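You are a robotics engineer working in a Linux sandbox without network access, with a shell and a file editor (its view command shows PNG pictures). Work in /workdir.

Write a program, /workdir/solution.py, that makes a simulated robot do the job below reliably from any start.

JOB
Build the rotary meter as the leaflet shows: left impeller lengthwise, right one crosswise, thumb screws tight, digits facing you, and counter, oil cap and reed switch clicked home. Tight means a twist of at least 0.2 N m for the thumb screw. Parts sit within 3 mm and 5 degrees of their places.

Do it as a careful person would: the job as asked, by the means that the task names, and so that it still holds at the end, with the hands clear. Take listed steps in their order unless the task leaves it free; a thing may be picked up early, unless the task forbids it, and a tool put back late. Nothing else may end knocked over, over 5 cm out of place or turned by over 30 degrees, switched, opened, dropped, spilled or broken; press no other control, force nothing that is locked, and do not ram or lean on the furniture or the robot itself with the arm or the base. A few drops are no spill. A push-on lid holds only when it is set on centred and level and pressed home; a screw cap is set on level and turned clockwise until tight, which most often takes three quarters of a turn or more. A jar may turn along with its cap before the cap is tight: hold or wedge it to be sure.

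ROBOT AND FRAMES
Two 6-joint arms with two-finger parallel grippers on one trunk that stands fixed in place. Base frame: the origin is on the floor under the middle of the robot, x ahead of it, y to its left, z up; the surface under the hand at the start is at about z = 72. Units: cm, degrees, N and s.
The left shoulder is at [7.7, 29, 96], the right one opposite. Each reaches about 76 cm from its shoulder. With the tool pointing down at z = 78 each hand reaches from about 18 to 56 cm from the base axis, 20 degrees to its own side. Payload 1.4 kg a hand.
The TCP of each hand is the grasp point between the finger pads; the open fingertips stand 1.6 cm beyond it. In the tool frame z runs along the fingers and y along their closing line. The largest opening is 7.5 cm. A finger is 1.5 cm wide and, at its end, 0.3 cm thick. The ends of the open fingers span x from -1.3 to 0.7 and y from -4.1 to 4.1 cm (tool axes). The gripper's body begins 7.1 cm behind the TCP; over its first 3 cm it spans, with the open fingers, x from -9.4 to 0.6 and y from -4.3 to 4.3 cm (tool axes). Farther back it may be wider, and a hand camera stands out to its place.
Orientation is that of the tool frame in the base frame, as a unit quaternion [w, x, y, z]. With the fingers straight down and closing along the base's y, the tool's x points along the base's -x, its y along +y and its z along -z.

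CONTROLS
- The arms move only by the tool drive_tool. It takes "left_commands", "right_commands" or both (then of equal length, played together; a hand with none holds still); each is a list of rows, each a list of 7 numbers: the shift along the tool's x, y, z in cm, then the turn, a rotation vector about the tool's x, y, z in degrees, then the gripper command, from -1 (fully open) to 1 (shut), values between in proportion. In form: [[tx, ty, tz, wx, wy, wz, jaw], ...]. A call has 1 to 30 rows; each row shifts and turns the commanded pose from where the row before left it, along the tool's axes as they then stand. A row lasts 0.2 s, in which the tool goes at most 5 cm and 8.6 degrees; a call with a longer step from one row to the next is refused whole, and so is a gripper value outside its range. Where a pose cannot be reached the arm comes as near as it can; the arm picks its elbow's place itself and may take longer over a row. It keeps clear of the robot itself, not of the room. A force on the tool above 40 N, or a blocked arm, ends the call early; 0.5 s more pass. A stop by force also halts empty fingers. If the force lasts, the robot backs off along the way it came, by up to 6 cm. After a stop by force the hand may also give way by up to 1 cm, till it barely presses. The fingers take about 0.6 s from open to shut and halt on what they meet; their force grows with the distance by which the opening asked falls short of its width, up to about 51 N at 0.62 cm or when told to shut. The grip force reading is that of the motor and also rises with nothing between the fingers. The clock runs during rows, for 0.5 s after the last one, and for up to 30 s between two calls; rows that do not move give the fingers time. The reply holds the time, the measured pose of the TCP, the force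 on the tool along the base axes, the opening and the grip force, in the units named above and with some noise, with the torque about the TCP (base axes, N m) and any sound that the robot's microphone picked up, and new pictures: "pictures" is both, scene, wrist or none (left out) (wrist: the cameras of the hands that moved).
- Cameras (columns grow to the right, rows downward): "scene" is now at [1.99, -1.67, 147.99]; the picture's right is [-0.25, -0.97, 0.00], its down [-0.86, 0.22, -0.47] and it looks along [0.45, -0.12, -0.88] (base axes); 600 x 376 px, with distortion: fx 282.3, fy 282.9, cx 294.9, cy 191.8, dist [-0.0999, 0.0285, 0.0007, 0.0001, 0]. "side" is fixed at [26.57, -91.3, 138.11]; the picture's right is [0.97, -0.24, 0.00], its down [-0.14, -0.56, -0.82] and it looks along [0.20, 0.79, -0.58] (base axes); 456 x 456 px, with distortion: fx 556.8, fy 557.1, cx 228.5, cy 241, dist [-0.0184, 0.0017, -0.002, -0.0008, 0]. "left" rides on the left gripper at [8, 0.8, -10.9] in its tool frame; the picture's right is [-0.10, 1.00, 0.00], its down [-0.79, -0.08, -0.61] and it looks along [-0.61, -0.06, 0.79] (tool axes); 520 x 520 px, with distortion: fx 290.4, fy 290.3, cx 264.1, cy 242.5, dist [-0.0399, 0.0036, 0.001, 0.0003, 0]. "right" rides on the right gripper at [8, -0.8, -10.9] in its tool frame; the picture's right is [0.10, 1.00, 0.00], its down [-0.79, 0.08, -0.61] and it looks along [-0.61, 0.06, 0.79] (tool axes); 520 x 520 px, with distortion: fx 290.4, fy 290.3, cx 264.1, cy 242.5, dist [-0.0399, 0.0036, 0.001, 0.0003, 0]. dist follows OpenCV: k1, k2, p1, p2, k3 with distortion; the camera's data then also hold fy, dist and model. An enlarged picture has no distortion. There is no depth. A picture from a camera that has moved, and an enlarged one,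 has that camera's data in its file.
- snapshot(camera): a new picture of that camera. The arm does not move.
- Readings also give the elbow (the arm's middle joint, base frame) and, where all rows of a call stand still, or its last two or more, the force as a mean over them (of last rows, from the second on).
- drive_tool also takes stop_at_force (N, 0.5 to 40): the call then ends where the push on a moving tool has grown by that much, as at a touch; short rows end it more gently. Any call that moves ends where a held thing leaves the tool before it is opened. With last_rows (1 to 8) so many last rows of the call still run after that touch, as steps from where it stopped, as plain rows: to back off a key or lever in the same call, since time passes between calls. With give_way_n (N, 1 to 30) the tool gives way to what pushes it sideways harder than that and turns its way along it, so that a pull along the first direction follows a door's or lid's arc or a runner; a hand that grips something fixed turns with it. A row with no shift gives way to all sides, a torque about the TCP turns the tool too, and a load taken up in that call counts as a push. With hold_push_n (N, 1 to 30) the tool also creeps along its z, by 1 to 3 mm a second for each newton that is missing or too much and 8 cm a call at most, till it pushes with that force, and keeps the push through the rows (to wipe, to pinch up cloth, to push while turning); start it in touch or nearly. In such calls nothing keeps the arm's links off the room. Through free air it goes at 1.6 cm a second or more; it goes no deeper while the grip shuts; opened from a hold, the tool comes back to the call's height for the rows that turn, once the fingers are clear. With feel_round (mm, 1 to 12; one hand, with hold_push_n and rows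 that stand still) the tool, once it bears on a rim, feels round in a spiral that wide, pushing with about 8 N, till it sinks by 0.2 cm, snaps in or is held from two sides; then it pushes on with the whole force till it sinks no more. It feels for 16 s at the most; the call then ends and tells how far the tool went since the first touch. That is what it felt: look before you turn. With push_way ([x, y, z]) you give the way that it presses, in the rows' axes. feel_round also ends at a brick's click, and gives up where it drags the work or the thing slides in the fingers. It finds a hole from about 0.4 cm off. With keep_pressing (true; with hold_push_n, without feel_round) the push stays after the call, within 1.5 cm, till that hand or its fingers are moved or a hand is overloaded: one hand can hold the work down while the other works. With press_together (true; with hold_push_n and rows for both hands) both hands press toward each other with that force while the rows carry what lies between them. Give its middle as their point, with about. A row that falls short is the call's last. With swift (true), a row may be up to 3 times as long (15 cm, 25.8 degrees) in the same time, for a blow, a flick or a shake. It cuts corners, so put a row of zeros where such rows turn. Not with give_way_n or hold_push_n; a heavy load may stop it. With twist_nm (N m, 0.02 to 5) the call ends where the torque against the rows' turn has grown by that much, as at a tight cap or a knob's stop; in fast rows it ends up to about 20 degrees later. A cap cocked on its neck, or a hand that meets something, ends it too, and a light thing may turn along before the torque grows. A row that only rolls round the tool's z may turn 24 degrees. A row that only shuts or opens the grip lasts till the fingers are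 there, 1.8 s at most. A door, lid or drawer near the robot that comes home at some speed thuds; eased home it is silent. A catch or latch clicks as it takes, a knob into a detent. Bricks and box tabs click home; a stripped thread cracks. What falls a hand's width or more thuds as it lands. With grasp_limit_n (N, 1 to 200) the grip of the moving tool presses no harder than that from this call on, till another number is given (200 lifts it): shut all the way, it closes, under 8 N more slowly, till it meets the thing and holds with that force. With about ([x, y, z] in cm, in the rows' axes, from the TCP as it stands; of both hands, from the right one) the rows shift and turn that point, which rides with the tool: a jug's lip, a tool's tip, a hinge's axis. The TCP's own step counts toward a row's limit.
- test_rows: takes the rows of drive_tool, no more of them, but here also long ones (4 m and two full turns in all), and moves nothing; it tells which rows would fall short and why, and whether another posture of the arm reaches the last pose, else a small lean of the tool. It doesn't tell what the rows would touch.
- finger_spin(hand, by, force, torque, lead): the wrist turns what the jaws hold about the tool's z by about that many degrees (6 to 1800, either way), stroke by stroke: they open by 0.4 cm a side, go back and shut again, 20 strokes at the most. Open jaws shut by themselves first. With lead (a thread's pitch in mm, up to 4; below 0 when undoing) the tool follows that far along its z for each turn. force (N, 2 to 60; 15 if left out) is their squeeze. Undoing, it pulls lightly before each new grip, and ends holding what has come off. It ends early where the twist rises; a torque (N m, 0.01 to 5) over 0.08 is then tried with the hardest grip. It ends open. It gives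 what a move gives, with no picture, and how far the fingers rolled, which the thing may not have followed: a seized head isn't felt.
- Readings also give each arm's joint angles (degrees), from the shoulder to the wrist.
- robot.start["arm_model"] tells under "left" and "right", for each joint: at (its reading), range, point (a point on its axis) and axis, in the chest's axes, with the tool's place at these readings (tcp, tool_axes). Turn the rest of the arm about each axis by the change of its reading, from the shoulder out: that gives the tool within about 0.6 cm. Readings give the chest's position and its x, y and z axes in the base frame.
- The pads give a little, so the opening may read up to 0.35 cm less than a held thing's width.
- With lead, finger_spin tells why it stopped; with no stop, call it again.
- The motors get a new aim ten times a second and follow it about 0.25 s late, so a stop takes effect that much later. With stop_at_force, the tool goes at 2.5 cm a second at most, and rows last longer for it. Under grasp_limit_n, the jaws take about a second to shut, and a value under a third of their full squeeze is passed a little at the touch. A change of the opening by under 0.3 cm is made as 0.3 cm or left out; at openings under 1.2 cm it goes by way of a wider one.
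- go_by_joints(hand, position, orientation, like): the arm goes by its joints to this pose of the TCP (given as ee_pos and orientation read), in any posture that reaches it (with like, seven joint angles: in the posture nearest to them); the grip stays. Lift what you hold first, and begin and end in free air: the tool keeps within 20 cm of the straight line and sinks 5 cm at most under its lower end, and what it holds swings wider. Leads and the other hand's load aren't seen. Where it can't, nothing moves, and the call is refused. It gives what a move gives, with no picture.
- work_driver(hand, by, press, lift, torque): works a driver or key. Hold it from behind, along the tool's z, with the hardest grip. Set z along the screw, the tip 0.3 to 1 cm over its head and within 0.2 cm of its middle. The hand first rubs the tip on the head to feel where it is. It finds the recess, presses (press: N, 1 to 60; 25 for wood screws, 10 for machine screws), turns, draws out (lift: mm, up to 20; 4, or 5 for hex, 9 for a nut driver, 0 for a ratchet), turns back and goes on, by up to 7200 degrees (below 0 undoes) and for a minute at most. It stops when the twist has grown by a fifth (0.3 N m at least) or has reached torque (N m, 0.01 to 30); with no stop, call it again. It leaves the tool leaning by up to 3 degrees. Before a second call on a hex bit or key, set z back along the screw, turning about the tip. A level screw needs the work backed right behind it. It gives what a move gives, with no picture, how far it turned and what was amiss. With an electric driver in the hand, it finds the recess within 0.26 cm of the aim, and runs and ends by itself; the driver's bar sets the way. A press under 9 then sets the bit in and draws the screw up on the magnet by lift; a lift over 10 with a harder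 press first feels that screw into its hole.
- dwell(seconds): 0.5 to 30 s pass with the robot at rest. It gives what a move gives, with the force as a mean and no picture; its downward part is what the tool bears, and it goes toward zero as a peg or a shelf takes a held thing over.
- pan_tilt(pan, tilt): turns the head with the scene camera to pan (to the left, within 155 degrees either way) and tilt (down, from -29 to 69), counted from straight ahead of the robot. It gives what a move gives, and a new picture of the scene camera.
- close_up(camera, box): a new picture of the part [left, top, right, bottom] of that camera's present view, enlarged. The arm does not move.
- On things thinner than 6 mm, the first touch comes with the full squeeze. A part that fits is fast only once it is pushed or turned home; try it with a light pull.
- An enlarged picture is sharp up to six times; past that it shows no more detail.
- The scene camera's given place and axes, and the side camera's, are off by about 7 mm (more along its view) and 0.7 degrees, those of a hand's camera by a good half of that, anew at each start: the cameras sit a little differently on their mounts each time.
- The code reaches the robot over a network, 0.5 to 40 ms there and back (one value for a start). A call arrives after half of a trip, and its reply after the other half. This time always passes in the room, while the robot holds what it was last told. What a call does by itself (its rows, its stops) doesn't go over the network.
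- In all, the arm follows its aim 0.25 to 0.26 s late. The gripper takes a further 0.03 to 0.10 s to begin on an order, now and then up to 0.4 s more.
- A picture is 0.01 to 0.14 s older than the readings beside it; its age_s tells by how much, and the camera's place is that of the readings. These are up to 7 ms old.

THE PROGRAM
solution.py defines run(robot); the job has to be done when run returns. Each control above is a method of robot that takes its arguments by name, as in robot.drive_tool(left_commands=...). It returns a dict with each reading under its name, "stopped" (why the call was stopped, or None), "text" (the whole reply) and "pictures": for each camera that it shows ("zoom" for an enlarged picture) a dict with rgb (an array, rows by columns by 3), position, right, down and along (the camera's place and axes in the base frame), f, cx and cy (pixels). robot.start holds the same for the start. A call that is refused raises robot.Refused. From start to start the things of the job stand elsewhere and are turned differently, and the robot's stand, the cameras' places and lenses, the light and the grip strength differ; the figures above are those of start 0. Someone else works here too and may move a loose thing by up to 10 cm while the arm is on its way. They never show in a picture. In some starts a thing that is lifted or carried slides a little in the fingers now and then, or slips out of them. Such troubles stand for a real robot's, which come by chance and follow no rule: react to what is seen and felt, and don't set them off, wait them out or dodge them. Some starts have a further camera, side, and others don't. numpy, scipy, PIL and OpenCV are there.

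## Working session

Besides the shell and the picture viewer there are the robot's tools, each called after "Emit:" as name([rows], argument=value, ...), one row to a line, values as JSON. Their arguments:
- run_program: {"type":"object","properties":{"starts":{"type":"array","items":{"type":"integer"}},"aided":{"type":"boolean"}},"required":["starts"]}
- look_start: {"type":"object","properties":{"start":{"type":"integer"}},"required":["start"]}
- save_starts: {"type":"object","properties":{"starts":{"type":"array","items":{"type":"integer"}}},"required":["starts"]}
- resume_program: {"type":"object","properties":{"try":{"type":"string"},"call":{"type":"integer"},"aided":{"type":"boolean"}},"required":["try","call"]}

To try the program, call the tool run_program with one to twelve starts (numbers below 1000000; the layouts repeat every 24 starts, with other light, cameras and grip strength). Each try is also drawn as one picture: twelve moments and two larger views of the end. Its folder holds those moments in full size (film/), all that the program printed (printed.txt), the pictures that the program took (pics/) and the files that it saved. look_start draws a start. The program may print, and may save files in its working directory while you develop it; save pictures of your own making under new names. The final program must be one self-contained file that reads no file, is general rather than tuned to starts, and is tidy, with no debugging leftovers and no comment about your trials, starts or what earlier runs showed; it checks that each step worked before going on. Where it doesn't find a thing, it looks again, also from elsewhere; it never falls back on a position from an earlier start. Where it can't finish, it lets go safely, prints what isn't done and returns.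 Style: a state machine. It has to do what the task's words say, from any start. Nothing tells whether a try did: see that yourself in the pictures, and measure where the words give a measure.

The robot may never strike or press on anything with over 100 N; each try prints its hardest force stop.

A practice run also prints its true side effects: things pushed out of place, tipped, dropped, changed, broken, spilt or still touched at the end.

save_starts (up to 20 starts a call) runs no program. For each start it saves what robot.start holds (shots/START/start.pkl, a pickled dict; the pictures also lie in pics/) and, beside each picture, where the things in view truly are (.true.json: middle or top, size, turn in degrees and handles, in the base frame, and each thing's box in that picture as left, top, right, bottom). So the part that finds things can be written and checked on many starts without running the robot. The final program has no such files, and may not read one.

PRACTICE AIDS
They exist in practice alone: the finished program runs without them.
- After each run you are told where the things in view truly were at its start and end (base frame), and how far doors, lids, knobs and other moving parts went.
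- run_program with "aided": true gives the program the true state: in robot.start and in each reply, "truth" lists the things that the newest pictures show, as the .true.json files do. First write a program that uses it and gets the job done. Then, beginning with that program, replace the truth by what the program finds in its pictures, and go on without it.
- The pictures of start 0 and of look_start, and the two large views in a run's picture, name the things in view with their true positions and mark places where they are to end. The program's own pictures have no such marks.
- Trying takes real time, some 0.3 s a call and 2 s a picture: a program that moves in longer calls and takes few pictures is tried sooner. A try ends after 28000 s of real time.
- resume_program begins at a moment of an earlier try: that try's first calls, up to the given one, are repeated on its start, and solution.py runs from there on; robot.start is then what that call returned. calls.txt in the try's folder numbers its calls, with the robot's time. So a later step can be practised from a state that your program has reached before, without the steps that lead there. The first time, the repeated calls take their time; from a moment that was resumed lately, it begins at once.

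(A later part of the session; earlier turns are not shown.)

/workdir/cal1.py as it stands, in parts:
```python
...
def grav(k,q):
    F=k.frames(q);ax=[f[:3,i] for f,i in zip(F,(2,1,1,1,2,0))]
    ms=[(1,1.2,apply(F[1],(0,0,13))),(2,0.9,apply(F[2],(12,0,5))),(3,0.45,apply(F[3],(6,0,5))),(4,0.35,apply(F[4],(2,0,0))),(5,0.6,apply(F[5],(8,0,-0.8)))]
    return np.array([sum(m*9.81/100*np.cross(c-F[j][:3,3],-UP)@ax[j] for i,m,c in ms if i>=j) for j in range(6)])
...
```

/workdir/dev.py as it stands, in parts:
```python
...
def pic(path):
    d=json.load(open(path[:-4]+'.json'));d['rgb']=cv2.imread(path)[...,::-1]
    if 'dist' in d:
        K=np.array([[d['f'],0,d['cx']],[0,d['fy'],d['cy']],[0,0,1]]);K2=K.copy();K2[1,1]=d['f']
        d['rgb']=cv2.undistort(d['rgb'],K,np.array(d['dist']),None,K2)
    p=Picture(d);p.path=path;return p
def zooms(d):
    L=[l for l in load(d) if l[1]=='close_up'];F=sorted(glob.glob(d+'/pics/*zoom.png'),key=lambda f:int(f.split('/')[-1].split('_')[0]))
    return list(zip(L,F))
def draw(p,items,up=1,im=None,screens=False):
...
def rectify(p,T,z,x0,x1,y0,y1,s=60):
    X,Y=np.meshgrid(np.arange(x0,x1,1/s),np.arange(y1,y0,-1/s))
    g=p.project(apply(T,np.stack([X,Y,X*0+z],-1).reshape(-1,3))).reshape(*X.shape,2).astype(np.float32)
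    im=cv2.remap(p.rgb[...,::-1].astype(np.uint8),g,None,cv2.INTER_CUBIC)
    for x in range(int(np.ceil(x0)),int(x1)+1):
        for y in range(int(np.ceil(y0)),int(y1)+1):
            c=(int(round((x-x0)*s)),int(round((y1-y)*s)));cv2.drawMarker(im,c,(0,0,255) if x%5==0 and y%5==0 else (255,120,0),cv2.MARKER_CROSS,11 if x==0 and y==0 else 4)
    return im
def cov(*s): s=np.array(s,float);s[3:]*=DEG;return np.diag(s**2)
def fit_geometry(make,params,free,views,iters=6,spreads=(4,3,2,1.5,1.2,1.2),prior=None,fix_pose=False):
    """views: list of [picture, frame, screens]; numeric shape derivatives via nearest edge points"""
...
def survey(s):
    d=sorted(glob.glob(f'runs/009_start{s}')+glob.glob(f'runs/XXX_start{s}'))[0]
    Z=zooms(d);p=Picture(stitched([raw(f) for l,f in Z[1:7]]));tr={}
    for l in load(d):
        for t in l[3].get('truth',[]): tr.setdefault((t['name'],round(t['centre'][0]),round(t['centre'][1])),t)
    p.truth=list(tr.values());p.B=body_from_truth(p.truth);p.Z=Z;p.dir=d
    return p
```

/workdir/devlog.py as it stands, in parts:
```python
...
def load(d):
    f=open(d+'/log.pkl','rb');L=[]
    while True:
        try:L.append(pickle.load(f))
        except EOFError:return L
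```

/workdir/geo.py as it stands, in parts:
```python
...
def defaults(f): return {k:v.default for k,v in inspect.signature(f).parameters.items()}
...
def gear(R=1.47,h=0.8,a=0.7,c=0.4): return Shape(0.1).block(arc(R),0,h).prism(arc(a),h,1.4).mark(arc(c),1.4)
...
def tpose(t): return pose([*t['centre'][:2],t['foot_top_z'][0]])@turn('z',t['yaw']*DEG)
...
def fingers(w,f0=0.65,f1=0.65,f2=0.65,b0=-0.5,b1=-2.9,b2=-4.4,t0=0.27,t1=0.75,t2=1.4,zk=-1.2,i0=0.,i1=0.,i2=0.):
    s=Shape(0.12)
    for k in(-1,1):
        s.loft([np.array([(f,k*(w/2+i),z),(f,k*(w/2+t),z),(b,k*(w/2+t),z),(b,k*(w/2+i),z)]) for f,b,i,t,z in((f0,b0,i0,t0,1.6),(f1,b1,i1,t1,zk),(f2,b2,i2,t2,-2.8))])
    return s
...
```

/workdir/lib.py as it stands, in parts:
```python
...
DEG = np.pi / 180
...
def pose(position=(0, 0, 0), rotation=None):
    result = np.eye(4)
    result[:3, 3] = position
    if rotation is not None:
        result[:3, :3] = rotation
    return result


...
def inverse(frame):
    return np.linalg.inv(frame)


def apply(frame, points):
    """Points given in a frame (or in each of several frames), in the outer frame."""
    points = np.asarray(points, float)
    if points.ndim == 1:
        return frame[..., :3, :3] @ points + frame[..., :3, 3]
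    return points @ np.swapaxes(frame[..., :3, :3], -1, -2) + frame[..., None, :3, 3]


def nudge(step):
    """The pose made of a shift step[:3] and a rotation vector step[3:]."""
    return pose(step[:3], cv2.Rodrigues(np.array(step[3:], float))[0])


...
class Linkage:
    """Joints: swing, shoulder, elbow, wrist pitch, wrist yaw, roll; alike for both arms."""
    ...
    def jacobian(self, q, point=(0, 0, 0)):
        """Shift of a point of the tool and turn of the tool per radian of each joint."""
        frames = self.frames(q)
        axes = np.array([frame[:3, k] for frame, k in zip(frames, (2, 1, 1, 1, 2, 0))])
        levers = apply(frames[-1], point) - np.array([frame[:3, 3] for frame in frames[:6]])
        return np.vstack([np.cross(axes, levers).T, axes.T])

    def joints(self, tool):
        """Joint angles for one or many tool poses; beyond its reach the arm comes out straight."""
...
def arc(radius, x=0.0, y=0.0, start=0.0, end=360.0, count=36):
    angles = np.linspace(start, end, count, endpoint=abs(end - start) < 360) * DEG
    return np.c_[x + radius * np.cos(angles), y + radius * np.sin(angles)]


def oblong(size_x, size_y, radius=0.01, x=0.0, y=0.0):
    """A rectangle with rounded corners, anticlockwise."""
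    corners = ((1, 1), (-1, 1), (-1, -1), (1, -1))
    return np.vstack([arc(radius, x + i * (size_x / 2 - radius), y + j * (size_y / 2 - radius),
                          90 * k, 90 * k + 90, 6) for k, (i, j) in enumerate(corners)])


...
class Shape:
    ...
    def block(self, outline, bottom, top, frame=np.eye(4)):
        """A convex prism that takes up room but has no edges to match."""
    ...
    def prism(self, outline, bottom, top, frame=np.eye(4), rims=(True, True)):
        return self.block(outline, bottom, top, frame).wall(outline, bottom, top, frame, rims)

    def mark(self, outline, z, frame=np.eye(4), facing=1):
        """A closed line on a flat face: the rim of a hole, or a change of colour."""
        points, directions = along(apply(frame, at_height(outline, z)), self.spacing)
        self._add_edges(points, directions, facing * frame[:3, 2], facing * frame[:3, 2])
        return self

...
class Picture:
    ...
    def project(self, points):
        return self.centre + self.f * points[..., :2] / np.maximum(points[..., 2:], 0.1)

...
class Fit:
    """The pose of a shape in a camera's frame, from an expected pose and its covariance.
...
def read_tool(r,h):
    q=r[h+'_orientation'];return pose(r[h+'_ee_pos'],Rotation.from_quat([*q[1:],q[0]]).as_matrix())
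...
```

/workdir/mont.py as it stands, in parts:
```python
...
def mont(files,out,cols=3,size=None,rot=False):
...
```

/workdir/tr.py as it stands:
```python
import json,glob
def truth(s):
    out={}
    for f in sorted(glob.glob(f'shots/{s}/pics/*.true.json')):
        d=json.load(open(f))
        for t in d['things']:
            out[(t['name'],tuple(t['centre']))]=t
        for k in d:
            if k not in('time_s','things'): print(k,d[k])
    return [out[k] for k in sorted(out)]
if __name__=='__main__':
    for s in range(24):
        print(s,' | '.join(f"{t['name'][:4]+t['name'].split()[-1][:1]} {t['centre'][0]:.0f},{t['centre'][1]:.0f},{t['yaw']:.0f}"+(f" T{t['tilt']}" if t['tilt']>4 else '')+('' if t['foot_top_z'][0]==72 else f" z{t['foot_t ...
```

View /tmp/m.png

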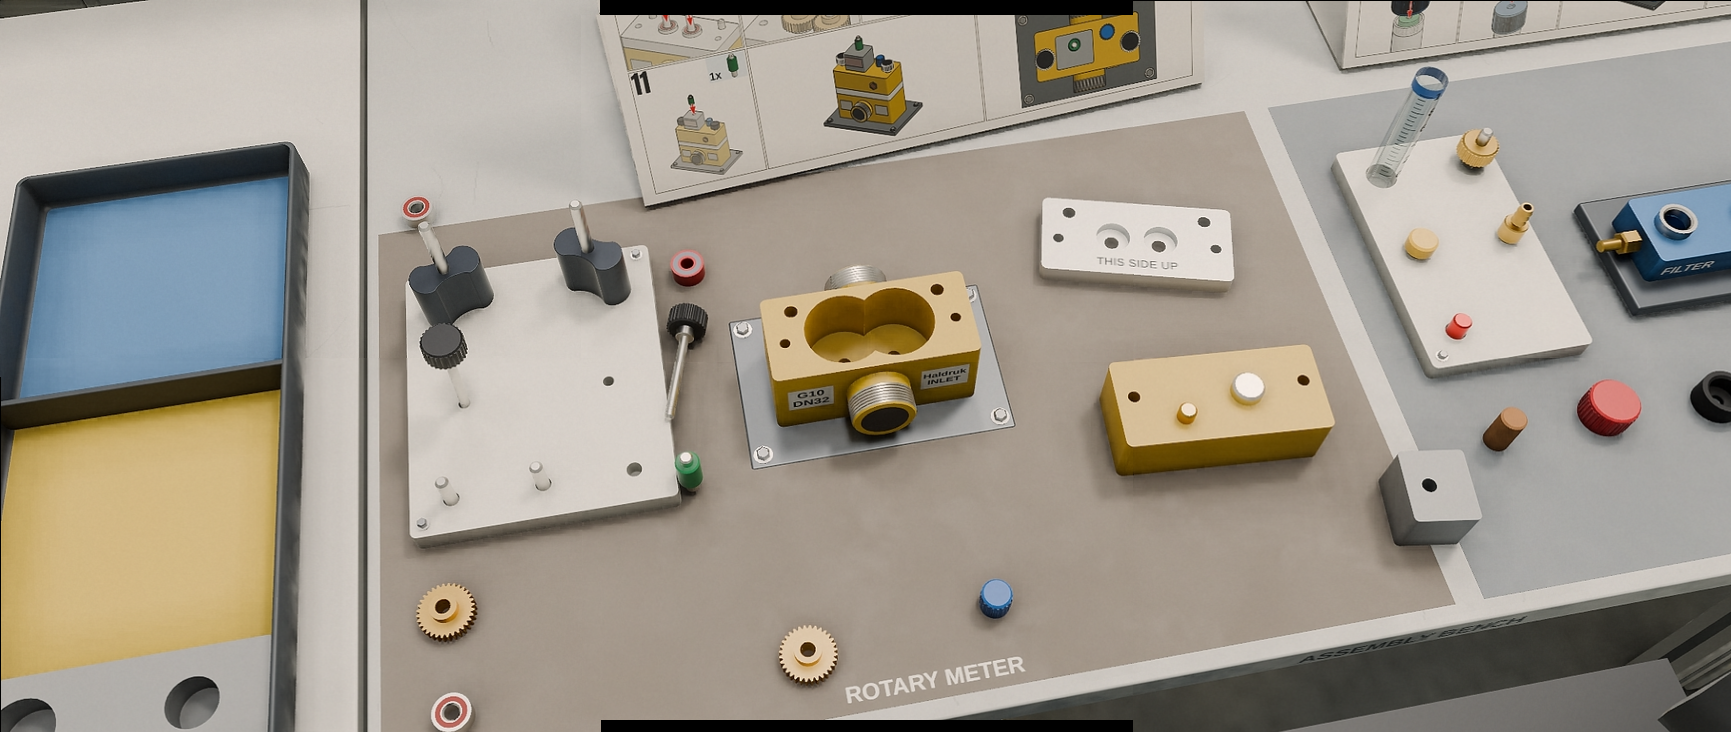

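```bash
cd /workdir && cat exp/e3.py; ls runs/010_start0/pics | grep png; cat > /tmp/a.py <<'E'
from geo import *
d='runs/010_start0';L=load(d)
for l in L: print(l[0],l[1],list(l[3]['pictures']),l[3].get('right_width'))
print(L[0][3]['arm_model']['right'])
print(L[1][3]['text'])
E
./py /tmp/a.py
```

```text
def run(robot):
    robot=Log(robot);out=open('out.txt','w')
    a,b=SArm(robot,'right'),SArm(robot,'left')
    p0=robot.start['pictures']['left'];X=inverse(read_tool(robot.start,'left'))@campose(p0)
    a.go(tp((36,-14,90),0,0))
    b.go(tp((30,2,94),-65,70))
    cam=dict(p0);C=read_tool(b.r,'left')@X;cam.update(position=C[:3,3],right=C[:3,0],down=C[:3,1],along=C[:3,2])
    for yaw,jaw in((25,0),(-20,-1),(-65,0),(70,-1),(115,0)):
        a.jaw=jaw;T=tp((36,-14,90),yaw,0);a.go(T)
        for z,h in((-1,44),(-7,100)):
            u,v=px(cam,apply(T,(0,0,z)));v=max(v,h)
            robot.close_up(camera='left',box=[u-h,v-h,u+h,v+h])
    a.jaw=b.jaw=0.3
    a.go(tp((36,-4,92),35,10));b.go(tp((31,2,88),-50,70))
    for z in(88,89,90,91):
        T=tp((36,-4,z),-50,70);d=step_of(inverse(b.T)@T)
        print(z,robot.test_rows(left_commands=[[*map(float,d[:3]),*map(float,d[3:]/DEG),0.3]])['text'],file=out)
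    r=b.go(tp((36,-4,88),-50,70));print(r['text'],file=out)
    robot.close_up(camera='left',box=[130,110,400,380])
    b.go(tp((25,15,95),-30,40))
    T=tp((36,-25,92),10,10);q=Rotation.from_matrix(T[:3,:3]).as_quat()
    for i in range(2):
        r=robot.go_by_joints(hand='right',position=[36,-25,92],orientation=[float(x) for x in(q[3],*q[:3])]);print([l for l in r['text'].split('\n') if 'left' not in l and 'chest' not in l],file=out)
    out.close()
000_left.png
000_right.png
000_scene.png
000_side.png
005_zoom.png
006_zoom.png
008_zoom.png
009_zoom.png
012_zoom.png
013_zoom.png
015_zoom.png
016_zoom.png
019_zoom.png
020_zoom.png
029_zoom.png
0 start ['scene', 'right', 'left', 'side'] 7.5
1 drive_tool [] 7.5
2 drive_tool [] 7.5
3 drive_tool [] 3.79
4 close_up ['zoom'] None
5 close_up ['zoom'] None
6 drive_tool [] 7.5
7 close_up ['zoom'] None
8 close_up ['zoom'] None
9 drive_tool [] 3.7
10 close_up ['zoom'] None
11 close_up ['zoom'] None
12 drive_tool [] 7.5
13 close_up ['zoom'] None
14 close_up ['zoom'] None
15 drive_tool [] 3.7
16 close_up ['zoom'] None
17 close_up ['zoom'] None
18 drive_tool [] 2.59
19 drive_tool [] 2.59
20 test_rows [] None
21 test_rows [] None
22 test_rows [] None
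23 test_rows [] None
24 drive_tool [] 2.59
25 close_up ['zoom'] None
26 drive_tool [] 2.59
27 go_by_joints [] 2.59
28 go_by_joints [] 2.59
{'at': [42.06, 12.49, 0.0, 81.7, 84.77, 91.08, 41.0], 'range': [[-148.0, 173.0], [-88.0, 118.0], [0.0, 0.0], [2.0, 175.0], [-88.0, 88.0], [2.0, 178.0], [-118.0, 118.0]], 'point': [[6.0, -30.0, -4.09], [7.48, -28.66, 0.0], [7.48, -28.66, 0.0], [11.72, -24.83, 25.78], [30.19, -8.17, 29.97], [33.22, -5.44, 22.64], [30.38, -8.09, 19.04]], 'axis': [[0.0, 0.0, 1.0], [-0.67, 0.7424, 0.0], [0.0, 0.0, 0.0], [-0.67, 0.7424, 0.0], [-0.67, 0.7424, 0.0], [-0.7423, -0.6699, -0.0182], [0.0261, -0.0018, -0.9997]], 'slides': [False, False, False, False, False, False, False], 'tcp': [26.32, -8.19, 5.83], 'tool_axes': [[-0.9995, -0.0184, -0.026], [-0.0184, 0.9998, -0.0022], [0.0261, -0.0018, -0.9997]]}
t: 1.9
left_ee_pos: [30.81, 12.36, 95.52]
left_orientation: [0.003, 0.009, 1.0, -0.01]
left_ft_force: [-0.3, 0.0, -0.9]
left_mean force: [-0.03, -0.04, 0.09]
left_wrist_torque: [-0.01, -0.05, -0.01]
left_width: 7.5
left_grasp_force: 0.1
left_joint angles: [30.8, 14.6, 0.0, 93.6, 70.9, 89.1, 29.8]
left_elbow: [13.4, 25.6, 121.51]
right_ee_pos: [36.38, -14.17, 90.7]
right_orientation: [0.009, 0.006, 1.0, -0.007]
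right_ft_force: [0.2, 0.8, 2.0]
right_mean force: [0.52, 0.44, 1.66]
right_wrist_torque: [-0.11, 0.04, -0.06]
right_width: 7.5
right_grasp_force: 0.0
right_joint angles: [24.9, 25.2, 0.0, 90.2, 64.1, 91.1, 25.6]
right_elbow: [18.0, -24.41, 119.89]
right joints allow a turn about the tool's z of: [90.0, -150.0]
chest position: [0.0, -0.01, 96.02]
chest axes: [[1.0, 0.0, 0.0], [0.0, 1.0, 0.0], [0.0, 0.0, 1.0]]
head pan, tilt: [-14.3, 62.1]
```

```bash
cd /workdir && cat > /tmp/a.py <<'E'
from geo import *
d='runs/010_start0';Z=zooms(d);L=load(d)
P=dict(f0=.65,f1=.633,f2=.652,b0=-.506,b1=-2.82,b2=-4.415,t0=.285,t1=.767,t2=1.471,zk=-1.058,i0=0,i1=.06,i2=.197)
ims=[]
for i in (0,4):
    l,f=Z[i+1];p=pic(f);r=L[Z[i][0][0]-1][3];T=inverse(p.stated)@read_tool(r,'right')
    T=Fit(p,fingers(r['right_width'],**P),T,cov(1,1,1,3,3,3)).frame
    F=T@pose(rotation=np.array([[1,0,0],[0,0,-1],[0,1,0]]).T) if i==0 else T@pose(rotation=np.array([[0,1,0],[0,0,-1],[-1,0,0]]).T)
    ims.append(rectify(p,F,0,-11,11,-18,3,28))
s=cv2.imread('start0/pics/000_side.png');ims.append(cv2.resize(s,(588,588),interpolation=cv2.INTER_CUBIC))
mont(ims,'/tmp/m.png',3)
E
./py /tmp/a.py
```

```text
(no output)
```

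View /tmp/m.png

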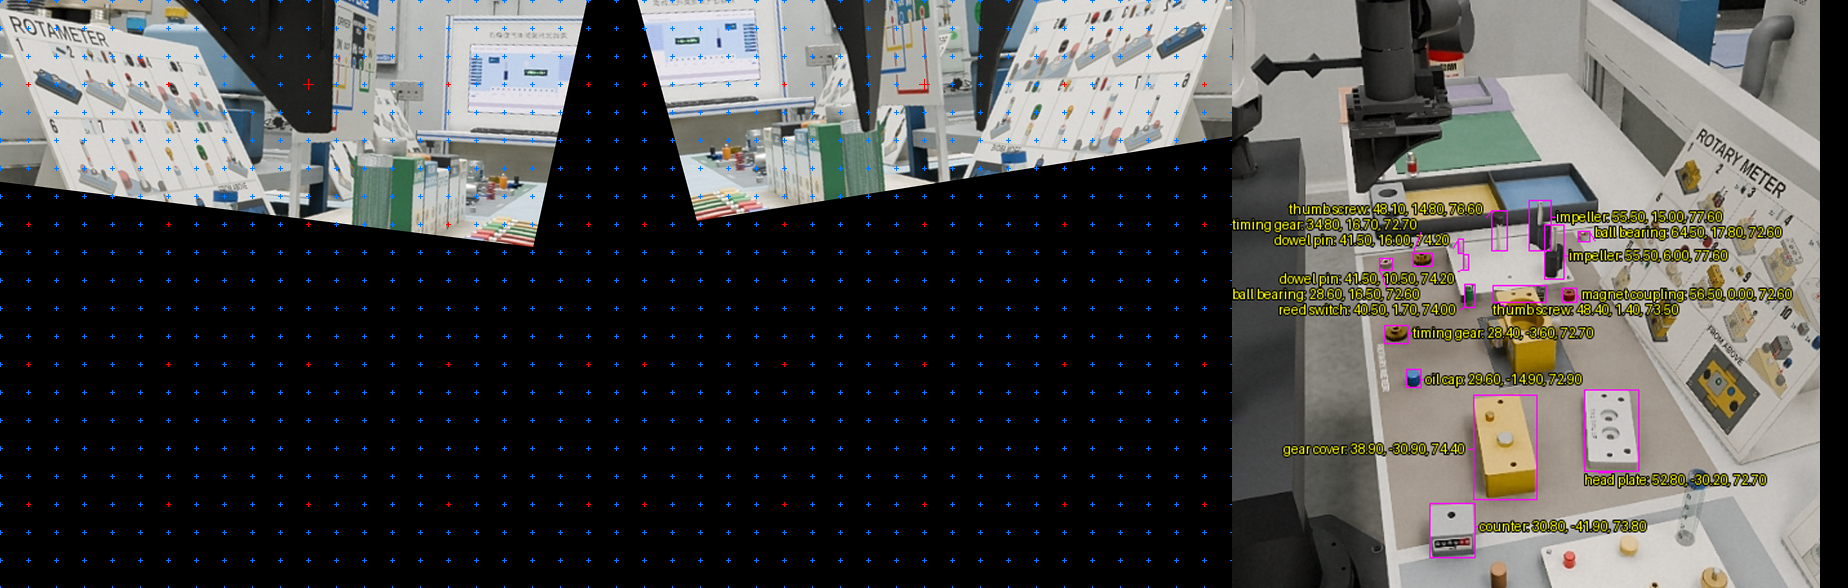

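```bash
cd /workdir && sed -i 's/-11,11,-18,3,28/-11,11,-3,19,26/; /000_side/d; s/m.png.,3/m.png'"'"',2/' /tmp/a.py && ./py /tmp/a.py
```

```text
(no output)
```

View /tmp/m.png

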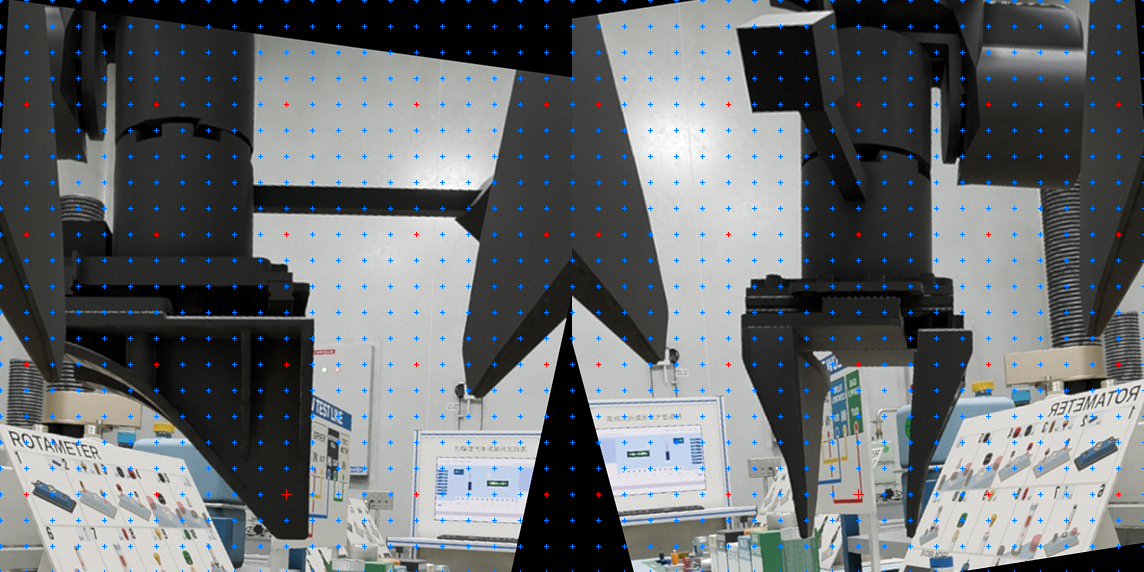

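```bash
cd /workdir && cat > /tmp/a.py <<'E'
from geo import *
for d in ('runs/008_start0','runs/008_start5','runs/008_start12','runs/006_start1'):
  L=load(d);st=L[0][3]
  for h in('left','right'):
    k=Linkage(st,h);T=read_tool(st,h);E=[];TAU=[]
    for n,name,kw,r,dt in L[1:]:
        if name!='drive_tool' or h+'_commands' not in kw: continue
        for row in kw[h+'_commands']: T=T@nudge(np.array(row[:6])*[1,1,1,DEG,DEG,DEG])
        q=k.joints(read_tool(r,h));E.append((k.joints(T)-q)/DEG)
        F=r.get(h+'_mean force',r[h+'_ft_force'])
        TAU.append(-k.jacobian(q).T@np.r_[np.array(F)/100,r[h+'_wrist_torque']])
    if len(E)<8: continue
    E=np.array(E);TAU=np.array(TAU);P=np.array([np.polyfit(E[:,j],TAU[:,j],1) for j in range(6)])
    print(d,h,len(E),'K Nm/rad',P[:,0]/DEG,'off',P[:,1],'res',(TAU-E*P[:,0]-P[:,1]).std(0),'Esd',E.std(0))
E
./py /tmp/a.py
```

```text
runs/008_start0 left 25 K Nm/rad [  8.57 -24.42  97.46 -45.5    1.9    8.94] off [ 0.07 -0.25 -0.25 -0.53  0.02  0.02] res [0.33 0.47 0.89 1.31 0.11 0.18] Esd [0.27 1.58 1.   1.17 1.23 0.84]
runs/008_start0 right 27 K Nm/rad [ 34.48 -23.26  81.82 -38.28   1.58   4.05] off [ 0.12 -0.28  0.   -0.26 -0.03 -0.  ] res [0.26 0.35 0.61 1.09 0.13 0.2 ] Esd [0.4  1.44 1.26 1.25 1.06 0.97]
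runs/008_start5 left 25 K Nm/rad [ 30.19 -21.6   96.78 -26.28   3.3    4.12] off [ 0.06 -0.21 -0.09 -0.23  0.03 -0.02] res [0.45 0.65 0.84 1.5  0.1  0.24] Esd [0.33 1.51 0.98 1.09 1.17 0.93]
runs/008_start5 right 27 K Nm/rad [ 16.56 -28.6   86.7  -40.92   0.78   4.93] off [-0.03 -0.38 -0.06 -0.38 -0.03 -0.08] res [0.37 0.32 0.54 1.01 0.13 0.21] Esd [0.37 1.38 1.24 1.35 0.92 0.85]
runs/008_start12 left 25 K Nm/rad [ 28.54 -21.31  71.74 -31.35   1.64   3.86] off [ 0.1  -0.19 -0.08 -0.32  0.02  0.04] res [0.39 0.59 0.87 1.29 0.12 0.21] Esd [0.47 1.5  1.23 1.1  0.99 0.94]
runs/008_start12 right 27 K Nm/rad [ 22.53 -22.65  72.84 -43.31   3.84   9.32] off [-0.02 -0.25  0.11 -0.05  0.   -0.06] res [0.45 0.3  0.79 0.95 0.12 0.18] Esd [0.42 1.4  1.26 1.17 1.16 0.72]
runs/006_start1 right 101 K Nm/rad [ 17.17 -15.97  94.8  -37.81   5.39   8.42] off [ 0.01 -0.33  0.43  0.29  0.03 -0.03] res [0.21 0.55 0.72 1.04 0.11 0.09] Esd [0.31 1.45 0.86 1.13 0.55 0.67]
```

```bash
cd /workdir && cat plot.py; cat > /tmp/a.py <<'E'
from geo import *
from cal1 import grav
for d in ('runs/008_start0','runs/008_start5','runs/008_start12'):
  L=load(d);st=L[0][3]
  for h in('left','right'):
    k=Linkage(st,h);T=read_tool(st,h);E=[];G=[];M=[];q0=k.joints(T)
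    for n,name,kw,r,dt in L[1:]:
        if name!='drive_tool' or h+'_commands' not in kw: continue
        for row in kw[h+'_commands']: T=T@nudge(np.array(row[:6])*[1,1,1,DEG,DEG,DEG])
        q=k.joints(read_tool(r,h))
        if np.abs(np.array(kw[h+'_commands'])[-2:,:6]).max()<1e-6: E.append((k.joints(T)-q)/DEG);G.append(grav(k,q));M.append((q-q0)/DEG)
        q0=q
    E,G,M=map(np.array,(E,G,M));print(d,h)
    for j in range(6):
        ok=abs(M[:,j])>1.5;s=np.sign(M[ok,j]);g=G[ok,j];A=np.c_[s*0+1,s,g-g.mean(),s*(abs(g)-abs(g).mean())]
        x=np.linalg.lstsq(A,E[ok,j],rcond=1e-4)[0];x2=np.linalg.lstsq(A[:,:2],E[ok,j])[0]
        print('   ',j+1,ok.sum(),x,'res %.2f  simple %.2f  g %.2f..%.2f'%((E[ok,j]-A@x).std(),(E[ok,j]-A[:,:2]@x2).std(),g.min(),g.max()))
E
./py /tmp/a.py
```

```text
import numpy as np,cv2
COL=[(200,0,0),(0,0,220),(0,150,0),(150,0,150),(0,140,200),(90,90,90)]
def panel(series,w=600,h=200,title='',dots=True,line=True):
    im=np.full((h,w,3),255,np.uint8)
    S=[(np.arange(len(s)),np.asarray(s)) if not isinstance(s,tuple) else (np.asarray(s[0]),np.asarray(s[1])) for s in series]
    x0=min(s[0].min() for s in S);x1=max(s[0].max() for s in S);y0=min(s[1].min() for s in S);y1=max(s[1].max() for s in S)+1e-9
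    for k,(x,y) in enumerate(S):
        P=np.c_[45+(x-x0)/(x1-x0+1e-12)*(w-50),h-15-(y-y0)/(y1-y0)*(h-30)].astype(np.int32)
        if line:cv2.polylines(im,[P],False,COL[k%6],1)
        if dots:
            for p in P:cv2.circle(im,tuple(int(a) for a in p),1,COL[k%6],-1)
    for t,p in(('%.2f'%y1,(0,18)),('%.2f'%y0,(0,h-14)),(title,(w//2-30,11)),('%.2f'%x0,(45,h-2)),('%.2f'%x1,(w-50,h-2))):cv2.putText(im,t,p,0,0.38,(0,0,0),1,cv2.LINE_AA)
    cv2.rectangle(im,(0,0),(w-1,h-1),(180,180,180))
    return im
runs/008_start0 left
    1 17 [-0.08  0.12  0.    0.  ] res 0.21  simple 0.21  g 0.00..0.00
    2 19 [-0.4   1.69  0.01  0.16] res 0.28  simple 0.31  g 7.90..11.22
    3 19 [-0.06  0.88  0.34 -0.03] res 0.59  simple 0.59  g 4.92..5.52
    4 22 [-0.22  1.03 -0.31 -0.35] res 0.39  simple 0.39  g 0.44..0.99
    5 22 [ 0.09  1.13 -1.26 -0.93] res 0.09  simple 0.12  g -0.28..0.20
    6 20 [ 0.1   0.8  10.3  17.44] res 0.18  simple 0.19  g -0.01..0.01
runs/008_start0 right
    1 23 [-0.03  0.34  0.    0.  ] res 0.21  simple 0.21  g 0.00..0.00
    2 23 [-0.25  1.53 -0.05  0.1 ] res 0.17  simple 0.19  g 5.80..9.79
    3 24 [-0.1   1.17  0.71 -0.38] res 0.39  simple 0.40  g 4.71..5.33
    4 20 [-0.08  1.08 -0.56  0.15] res 0.24  simple 0.25  g 0.20..0.78
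    5 20 [-0.06  1.05 -0.67 -0.04] res 0.09  simple 0.11  g -0.16..0.29
    6 24 [ 0.01  0.96 14.36 -4.21] res 0.12  simple 0.15  g -0.01..0.01
runs/008_start5 left
    1 17 [0.04 0.27 0.   0.  ] res 0.17  simple 0.17  g 0.00..0.00
    2 19 [-0.31  1.65 -0.05  0.13] res 0.24  simple 0.29  g 7.57..11.50
    3 18 [-0.11  0.91  0.42  0.85] res 0.37  simple 0.42  g 4.84..5.40
    4 21 [-0.03  1.12  0.28  0.61] res 0.29  simple 0.32  g 0.15..0.99
    5 19 [-0.02  1.13 -0.39 -0.17] res 0.14  simple 0.15  g -0.22..0.34
    6 21 [  0.02   0.84  -4.74 -12.24] res 0.11  simple 0.11  g -0.01..0.01
runs/008_start5 right
    1 23 [-0.    0.28  0.    0.  ] res 0.22  simple 0.22  g 0.00..0.00
    2 21 [-0.2   1.43  0.04  0.12] res 0.12  simple 0.17  g 5.61..10.44
    3 22 [-0.17  1.26  0.85 -0.04] res 0.22  simple 0.27  g 4.70..5.37
    4 20 [-0.19  1.33 -0.64 -0.25] res 0.22  simple 0.24  g 0.16..0.94
    5 22 [-0.2   0.68 -1.09  0.45] res 0.36  simple 0.40  g -0.24..0.30
    6 24 [-0.01  0.72  7.09 -8.03] res 0.15  simple 0.16  g -0.01..0.01
runs/008_start12 left
    1 19 [-0.05  0.3   0.    0.  ] res 0.24  simple 0.24  g 0.00..0.00
    2 21 [-0.16  1.65 -0.03  0.12] res 0.34  simple 0.36  g 6.75..11.35
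    3 20 [-0.17  1.19 -0.13 -0.71] res 0.56  simple 0.57  g 4.88..5.49
    4 18 [ 0.24  1.07 -0.6   0.67] res 0.23  simple 0.28  g 0.31..1.00
    5 21 [ 0.06  0.95 -0.38 -0.85] res 0.09  simple 0.10  g -0.20..0.32
    6 22 [ 0.03  0.71 -7.1  -9.4 ] res 0.15  simple 0.16  g -0.01..0.01
runs/008_start12 right
    1 23 [0.   0.27 0.   0.  ] res 0.22  simple 0.22  g 0.00..0.00
    2 22 [-0.38  1.32  0.16  0.32] res 0.22  simple 0.40  g 5.55..10.39
    3 24 [-0.3   1.09  0.81 -0.28] res 0.56  simple 0.59  g 4.71..5.45
    4 20 [ 0.14  1.05 -0.84 -0.  ] res 0.30  simple 0.36  g 0.17..1.09
    5 21 [-0.04  1.14 -0.17  0.08] res 0.11  simple 0.12  g -0.30..0.30
    6 24 [ 0.02  0.73  8.7  25.6 ] res 0.20  simple 0.21  g -0.01..0.01
```

```bash
cd /workdir && cat > /tmp/a.py <<'E'
from geo import *
Z=zooms('runs/007_start0');print(len(Z))
mont([f for l,f in Z],'/tmp/m.png',8,230,True)
E
./py /tmp/a.py
```

```text
10
```

View /tmp/m.png

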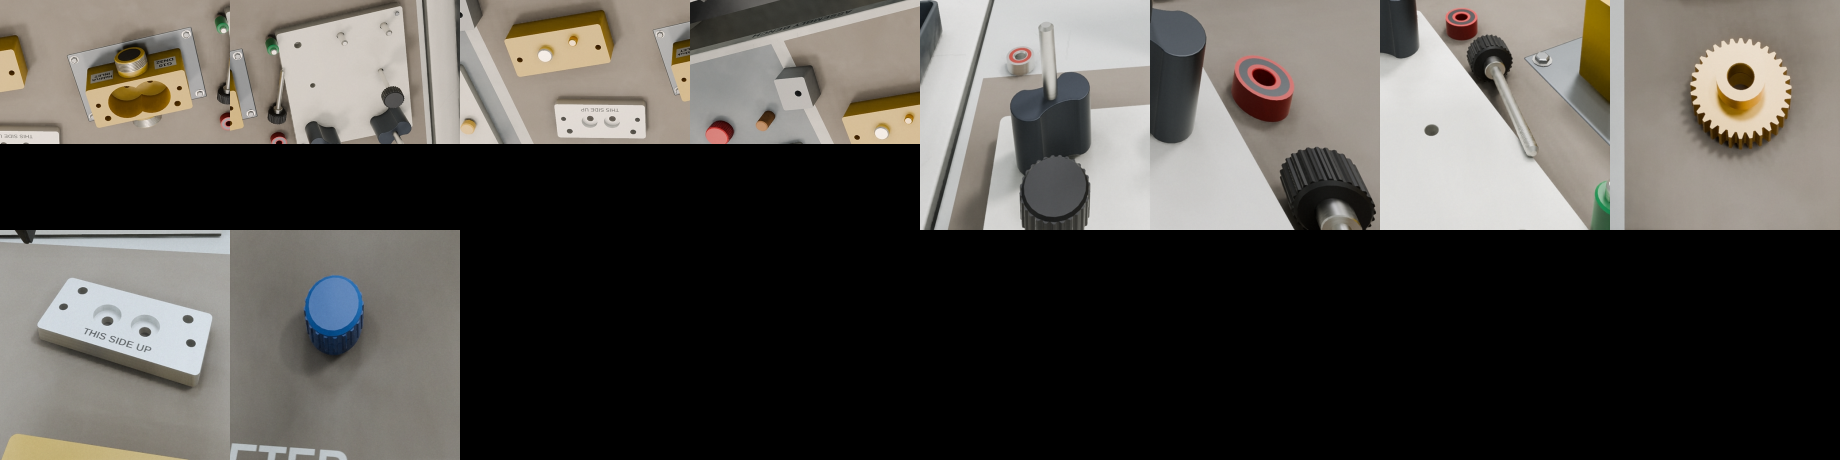

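```bash
cd /workdir && cat > /tmp/a.py <<'E'
from geo import *
from tr import truth
Z=zooms('runs/007_start0');TR=truth(0)
def get(name,i=0): return tpose([t for t in TR if t['name']==name][i])
ims=[]
p=pic(Z[7][1])
f=max((Fit(p,gear(a=.72).mark(arc(1.52),.8),inverse(p.stated)@get('timing gear',i),cov(1.2,1.2,1.2,2,2,2)) for i in(0,1)),key=lambda f:f.match);print(f.match)
th=np.linspace(0,2*np.pi,720,endpoint=False)
g=p.project(apply(f.frame,np.c_[1.45*np.cos(th),1.45*np.sin(th),th*0+.8])).astype(np.float32)[None]
s=np.fft.rfft(cv2.remap(p.tone,g,None,1)[0,:,0]);n=20+abs(s[20:50]).argmax();print('teeth',n)
def gear2(R=1.55,r=1.36,t0=.15,t1=.33,h=.8,a=.72,c=.41):
    A=(np.arange(n)[:,None]+[-t1,-t0,t0,t1]).ravel()*2*np.pi/n;rr=np.tile([r,R,R,r],n)
    return Shape(0.06).block(arc(r),0,h).mark(np.c_[rr*np.cos(A),rr*np.sin(A)],h).prism(arc(a),h,1.4).mark(arc(c),1.4)
f=Fit(p,gear2(),f.frame,cov(.2,.2,.2,2,2,20),spins=np.arange(4)*2*np.pi/n/4);V=[[p,f.frame,[]]]
P=fit_geometry(gear2,defaults(gear2),['r','t0','t1','h','a','c'],V);ims.append(draw(p,[(gear2(**P),V[0][1])]))
p=pic(Z[8][1])
def plate2(r=0.5,cb=1.12,sh=0.45,zc=0.7,sr=0.35,dr=0.42,sy=-0.4,dy=1.8,W=5.9,h=1.4,dx=4.6,sx=5.3):
    s=Shape(.1).prism(oblong(12.8,W,r),0,h);s.solids=[]
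    for k in(-1,1): s.mark(arc(cb,k*1.6),h).mark(arc(sr,k*sx,sy),h).mark(arc(dr,k*dx,dy),h).mark(arc(sh,k*1.6),zc)
    return s
f=Fit(p,plate2(),inverse(p.stated)@get('head plate'),cov(1.2,1.2,1.2,3,3,3));V=[[p,f.frame,[]]]
for s in range(12):
    q=survey(s)
    for t in q.truth:
        if t['name']=='head plate': V.append([q,Fit(q,plate2(),inverse(q.stated)@tpose(t),cov(1.2,1.2,1.2,1,1,1)).frame,[]])
    q._maps={}
P=fit_geometry(plate2,defaults(plate2),list(defaults(plate2)),V);ims.append(draw(p,[(plate2(**P),V[0][1])]))
ims.append(cv2.imread(Z[6][1]))
mont(ims,'/tmp/m.png',3,None,True)
E
./py /tmp/a.py
```

```text
0.33782460582033896
teeth 31
match 0.51 r=1.379, t0=0.165, t1=0.405, h=0.752, a=0.752, c=0.416
match 0.79 r=0.474, cb=1.132, sh=0.454, zc=0.531, sr=0.326, dr=0.399, sy=-0.408, dy=1.829, W=6.049, h=1.225, dx=4.590, sx=5.286
```

View /tmp/m.png

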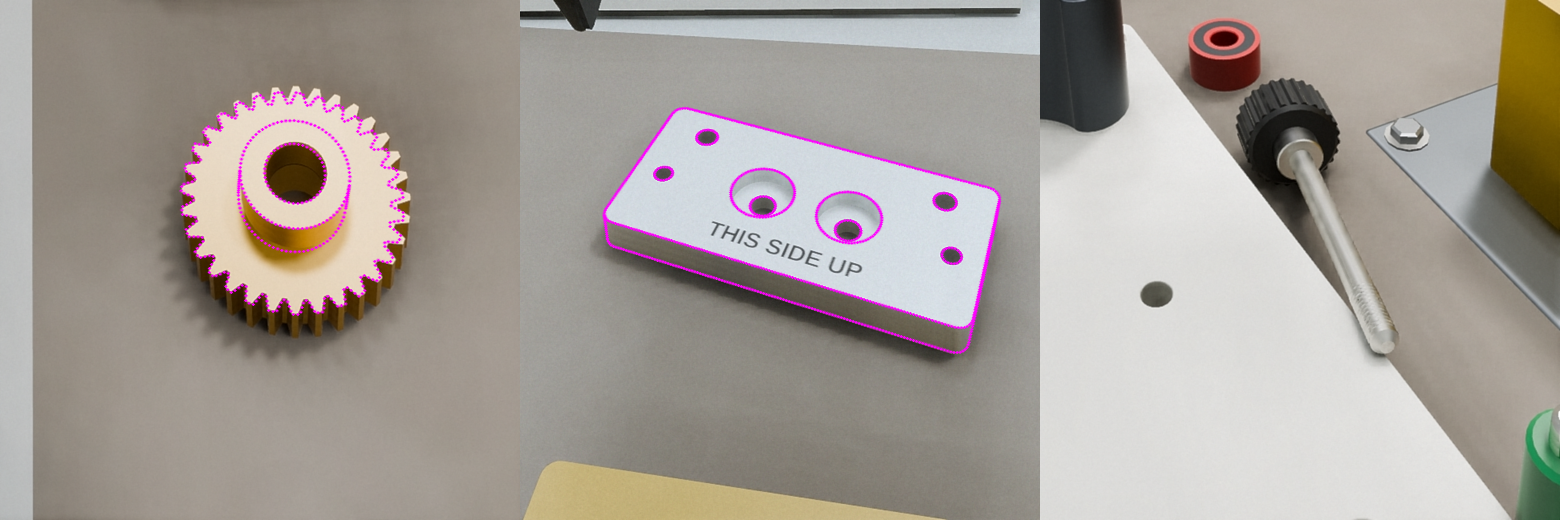

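```bash
cd /workdir && cat > /tmp/a.py <<'E'
from geo import *
from tr import truth
Z=zooms('runs/007_start0');TR=truth(0)
print({t['name']:t['size'] for t in TR})
def get(name,i=0): return tpose([t for t in TR if t['name']==name][i])
p=pic(Z[7][1])
f0=max((Fit(p,gear(a=.72).mark(arc(1.52),.8),inverse(p.stated)@get('timing gear',i),cov(1.2,1.2,1.2,2,2,2)) for i in(0,1)),key=lambda f:f.match)
for n in (30,31,32,33,34,36):
  def gear2(R=1.55,r=1.36,t0=.15,t1=.38,h=.8,a=.72,c=.41):
    A=(np.arange(n)[:,None]+[-t1,-t0,t0,t1]).ravel()*2*np.pi/n;rr=np.tile([r,R,R,r],n)
    return Shape(0.06).block(arc(r),0,h).mark(np.c_[rr*np.cos(A),rr*np.sin(A)],h).prism(arc(a),h,1.4).mark(arc(c),1.4)
  f=max((Fit(p,gear2(),pose(f0.frame[:3,3]*k,f0.frame[:3,:3]),cov(.2,.2,.2,2,2,3),spins=np.arange(4)*2*np.pi/n/4) for k in(.96,.98,1,1.02)),key=lambda f:f.match);V=[[p,f.frame,[]]]
  print(n,end=' ');P=fit_geometry(gear2,defaults(gear2),['r','t0','t1','h','a','c'],V,spreads=(2,1.5,1.2))
E
./py /tmp/a.py
```

```text
{'ball bearing': [2.2, 2.2, 1.1], 'counter': [4.6, 4.0, 3.6], 'dowel pin': [0.8, 0.8, 3.6], 'gear cover': [12.8, 5.9, 4.9], 'head plate': [12.8, 5.9, 1.4], 'impeller': [4.6, 2.3, 9.5], 'magnet coupling': [2.2, 2.2, 1.2], 'oil cap': [1.8, 1.8, 1.8], 'reed switch': [1.5, 1.5, 4.0], 'thumb screw': [2.4, 2.4, 8.3], 'timing gear': [3.1, 3.1, 1.4]}
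30 match 0.40 r=1.369, t0=0.133, t1=0.404, h=0.784, a=0.728, c=0.391
31 match 0.53 r=1.365, t0=0.145, t1=0.436, h=0.767, a=0.756, c=0.417
32 match 0.83 r=1.379, t0=0.144, t1=0.407, h=0.860, a=0.738, c=0.409
33 match 0.57 r=1.384, t0=0.138, t1=0.390, h=0.687, a=0.718, c=0.395
34 match 0.46 r=1.382, t0=0.156, t1=0.386, h=0.749, a=0.726, c=0.402
36 match 0.41 r=1.383, t0=0.169, t1=0.381, h=0.828, a=0.740, c=0.409
```

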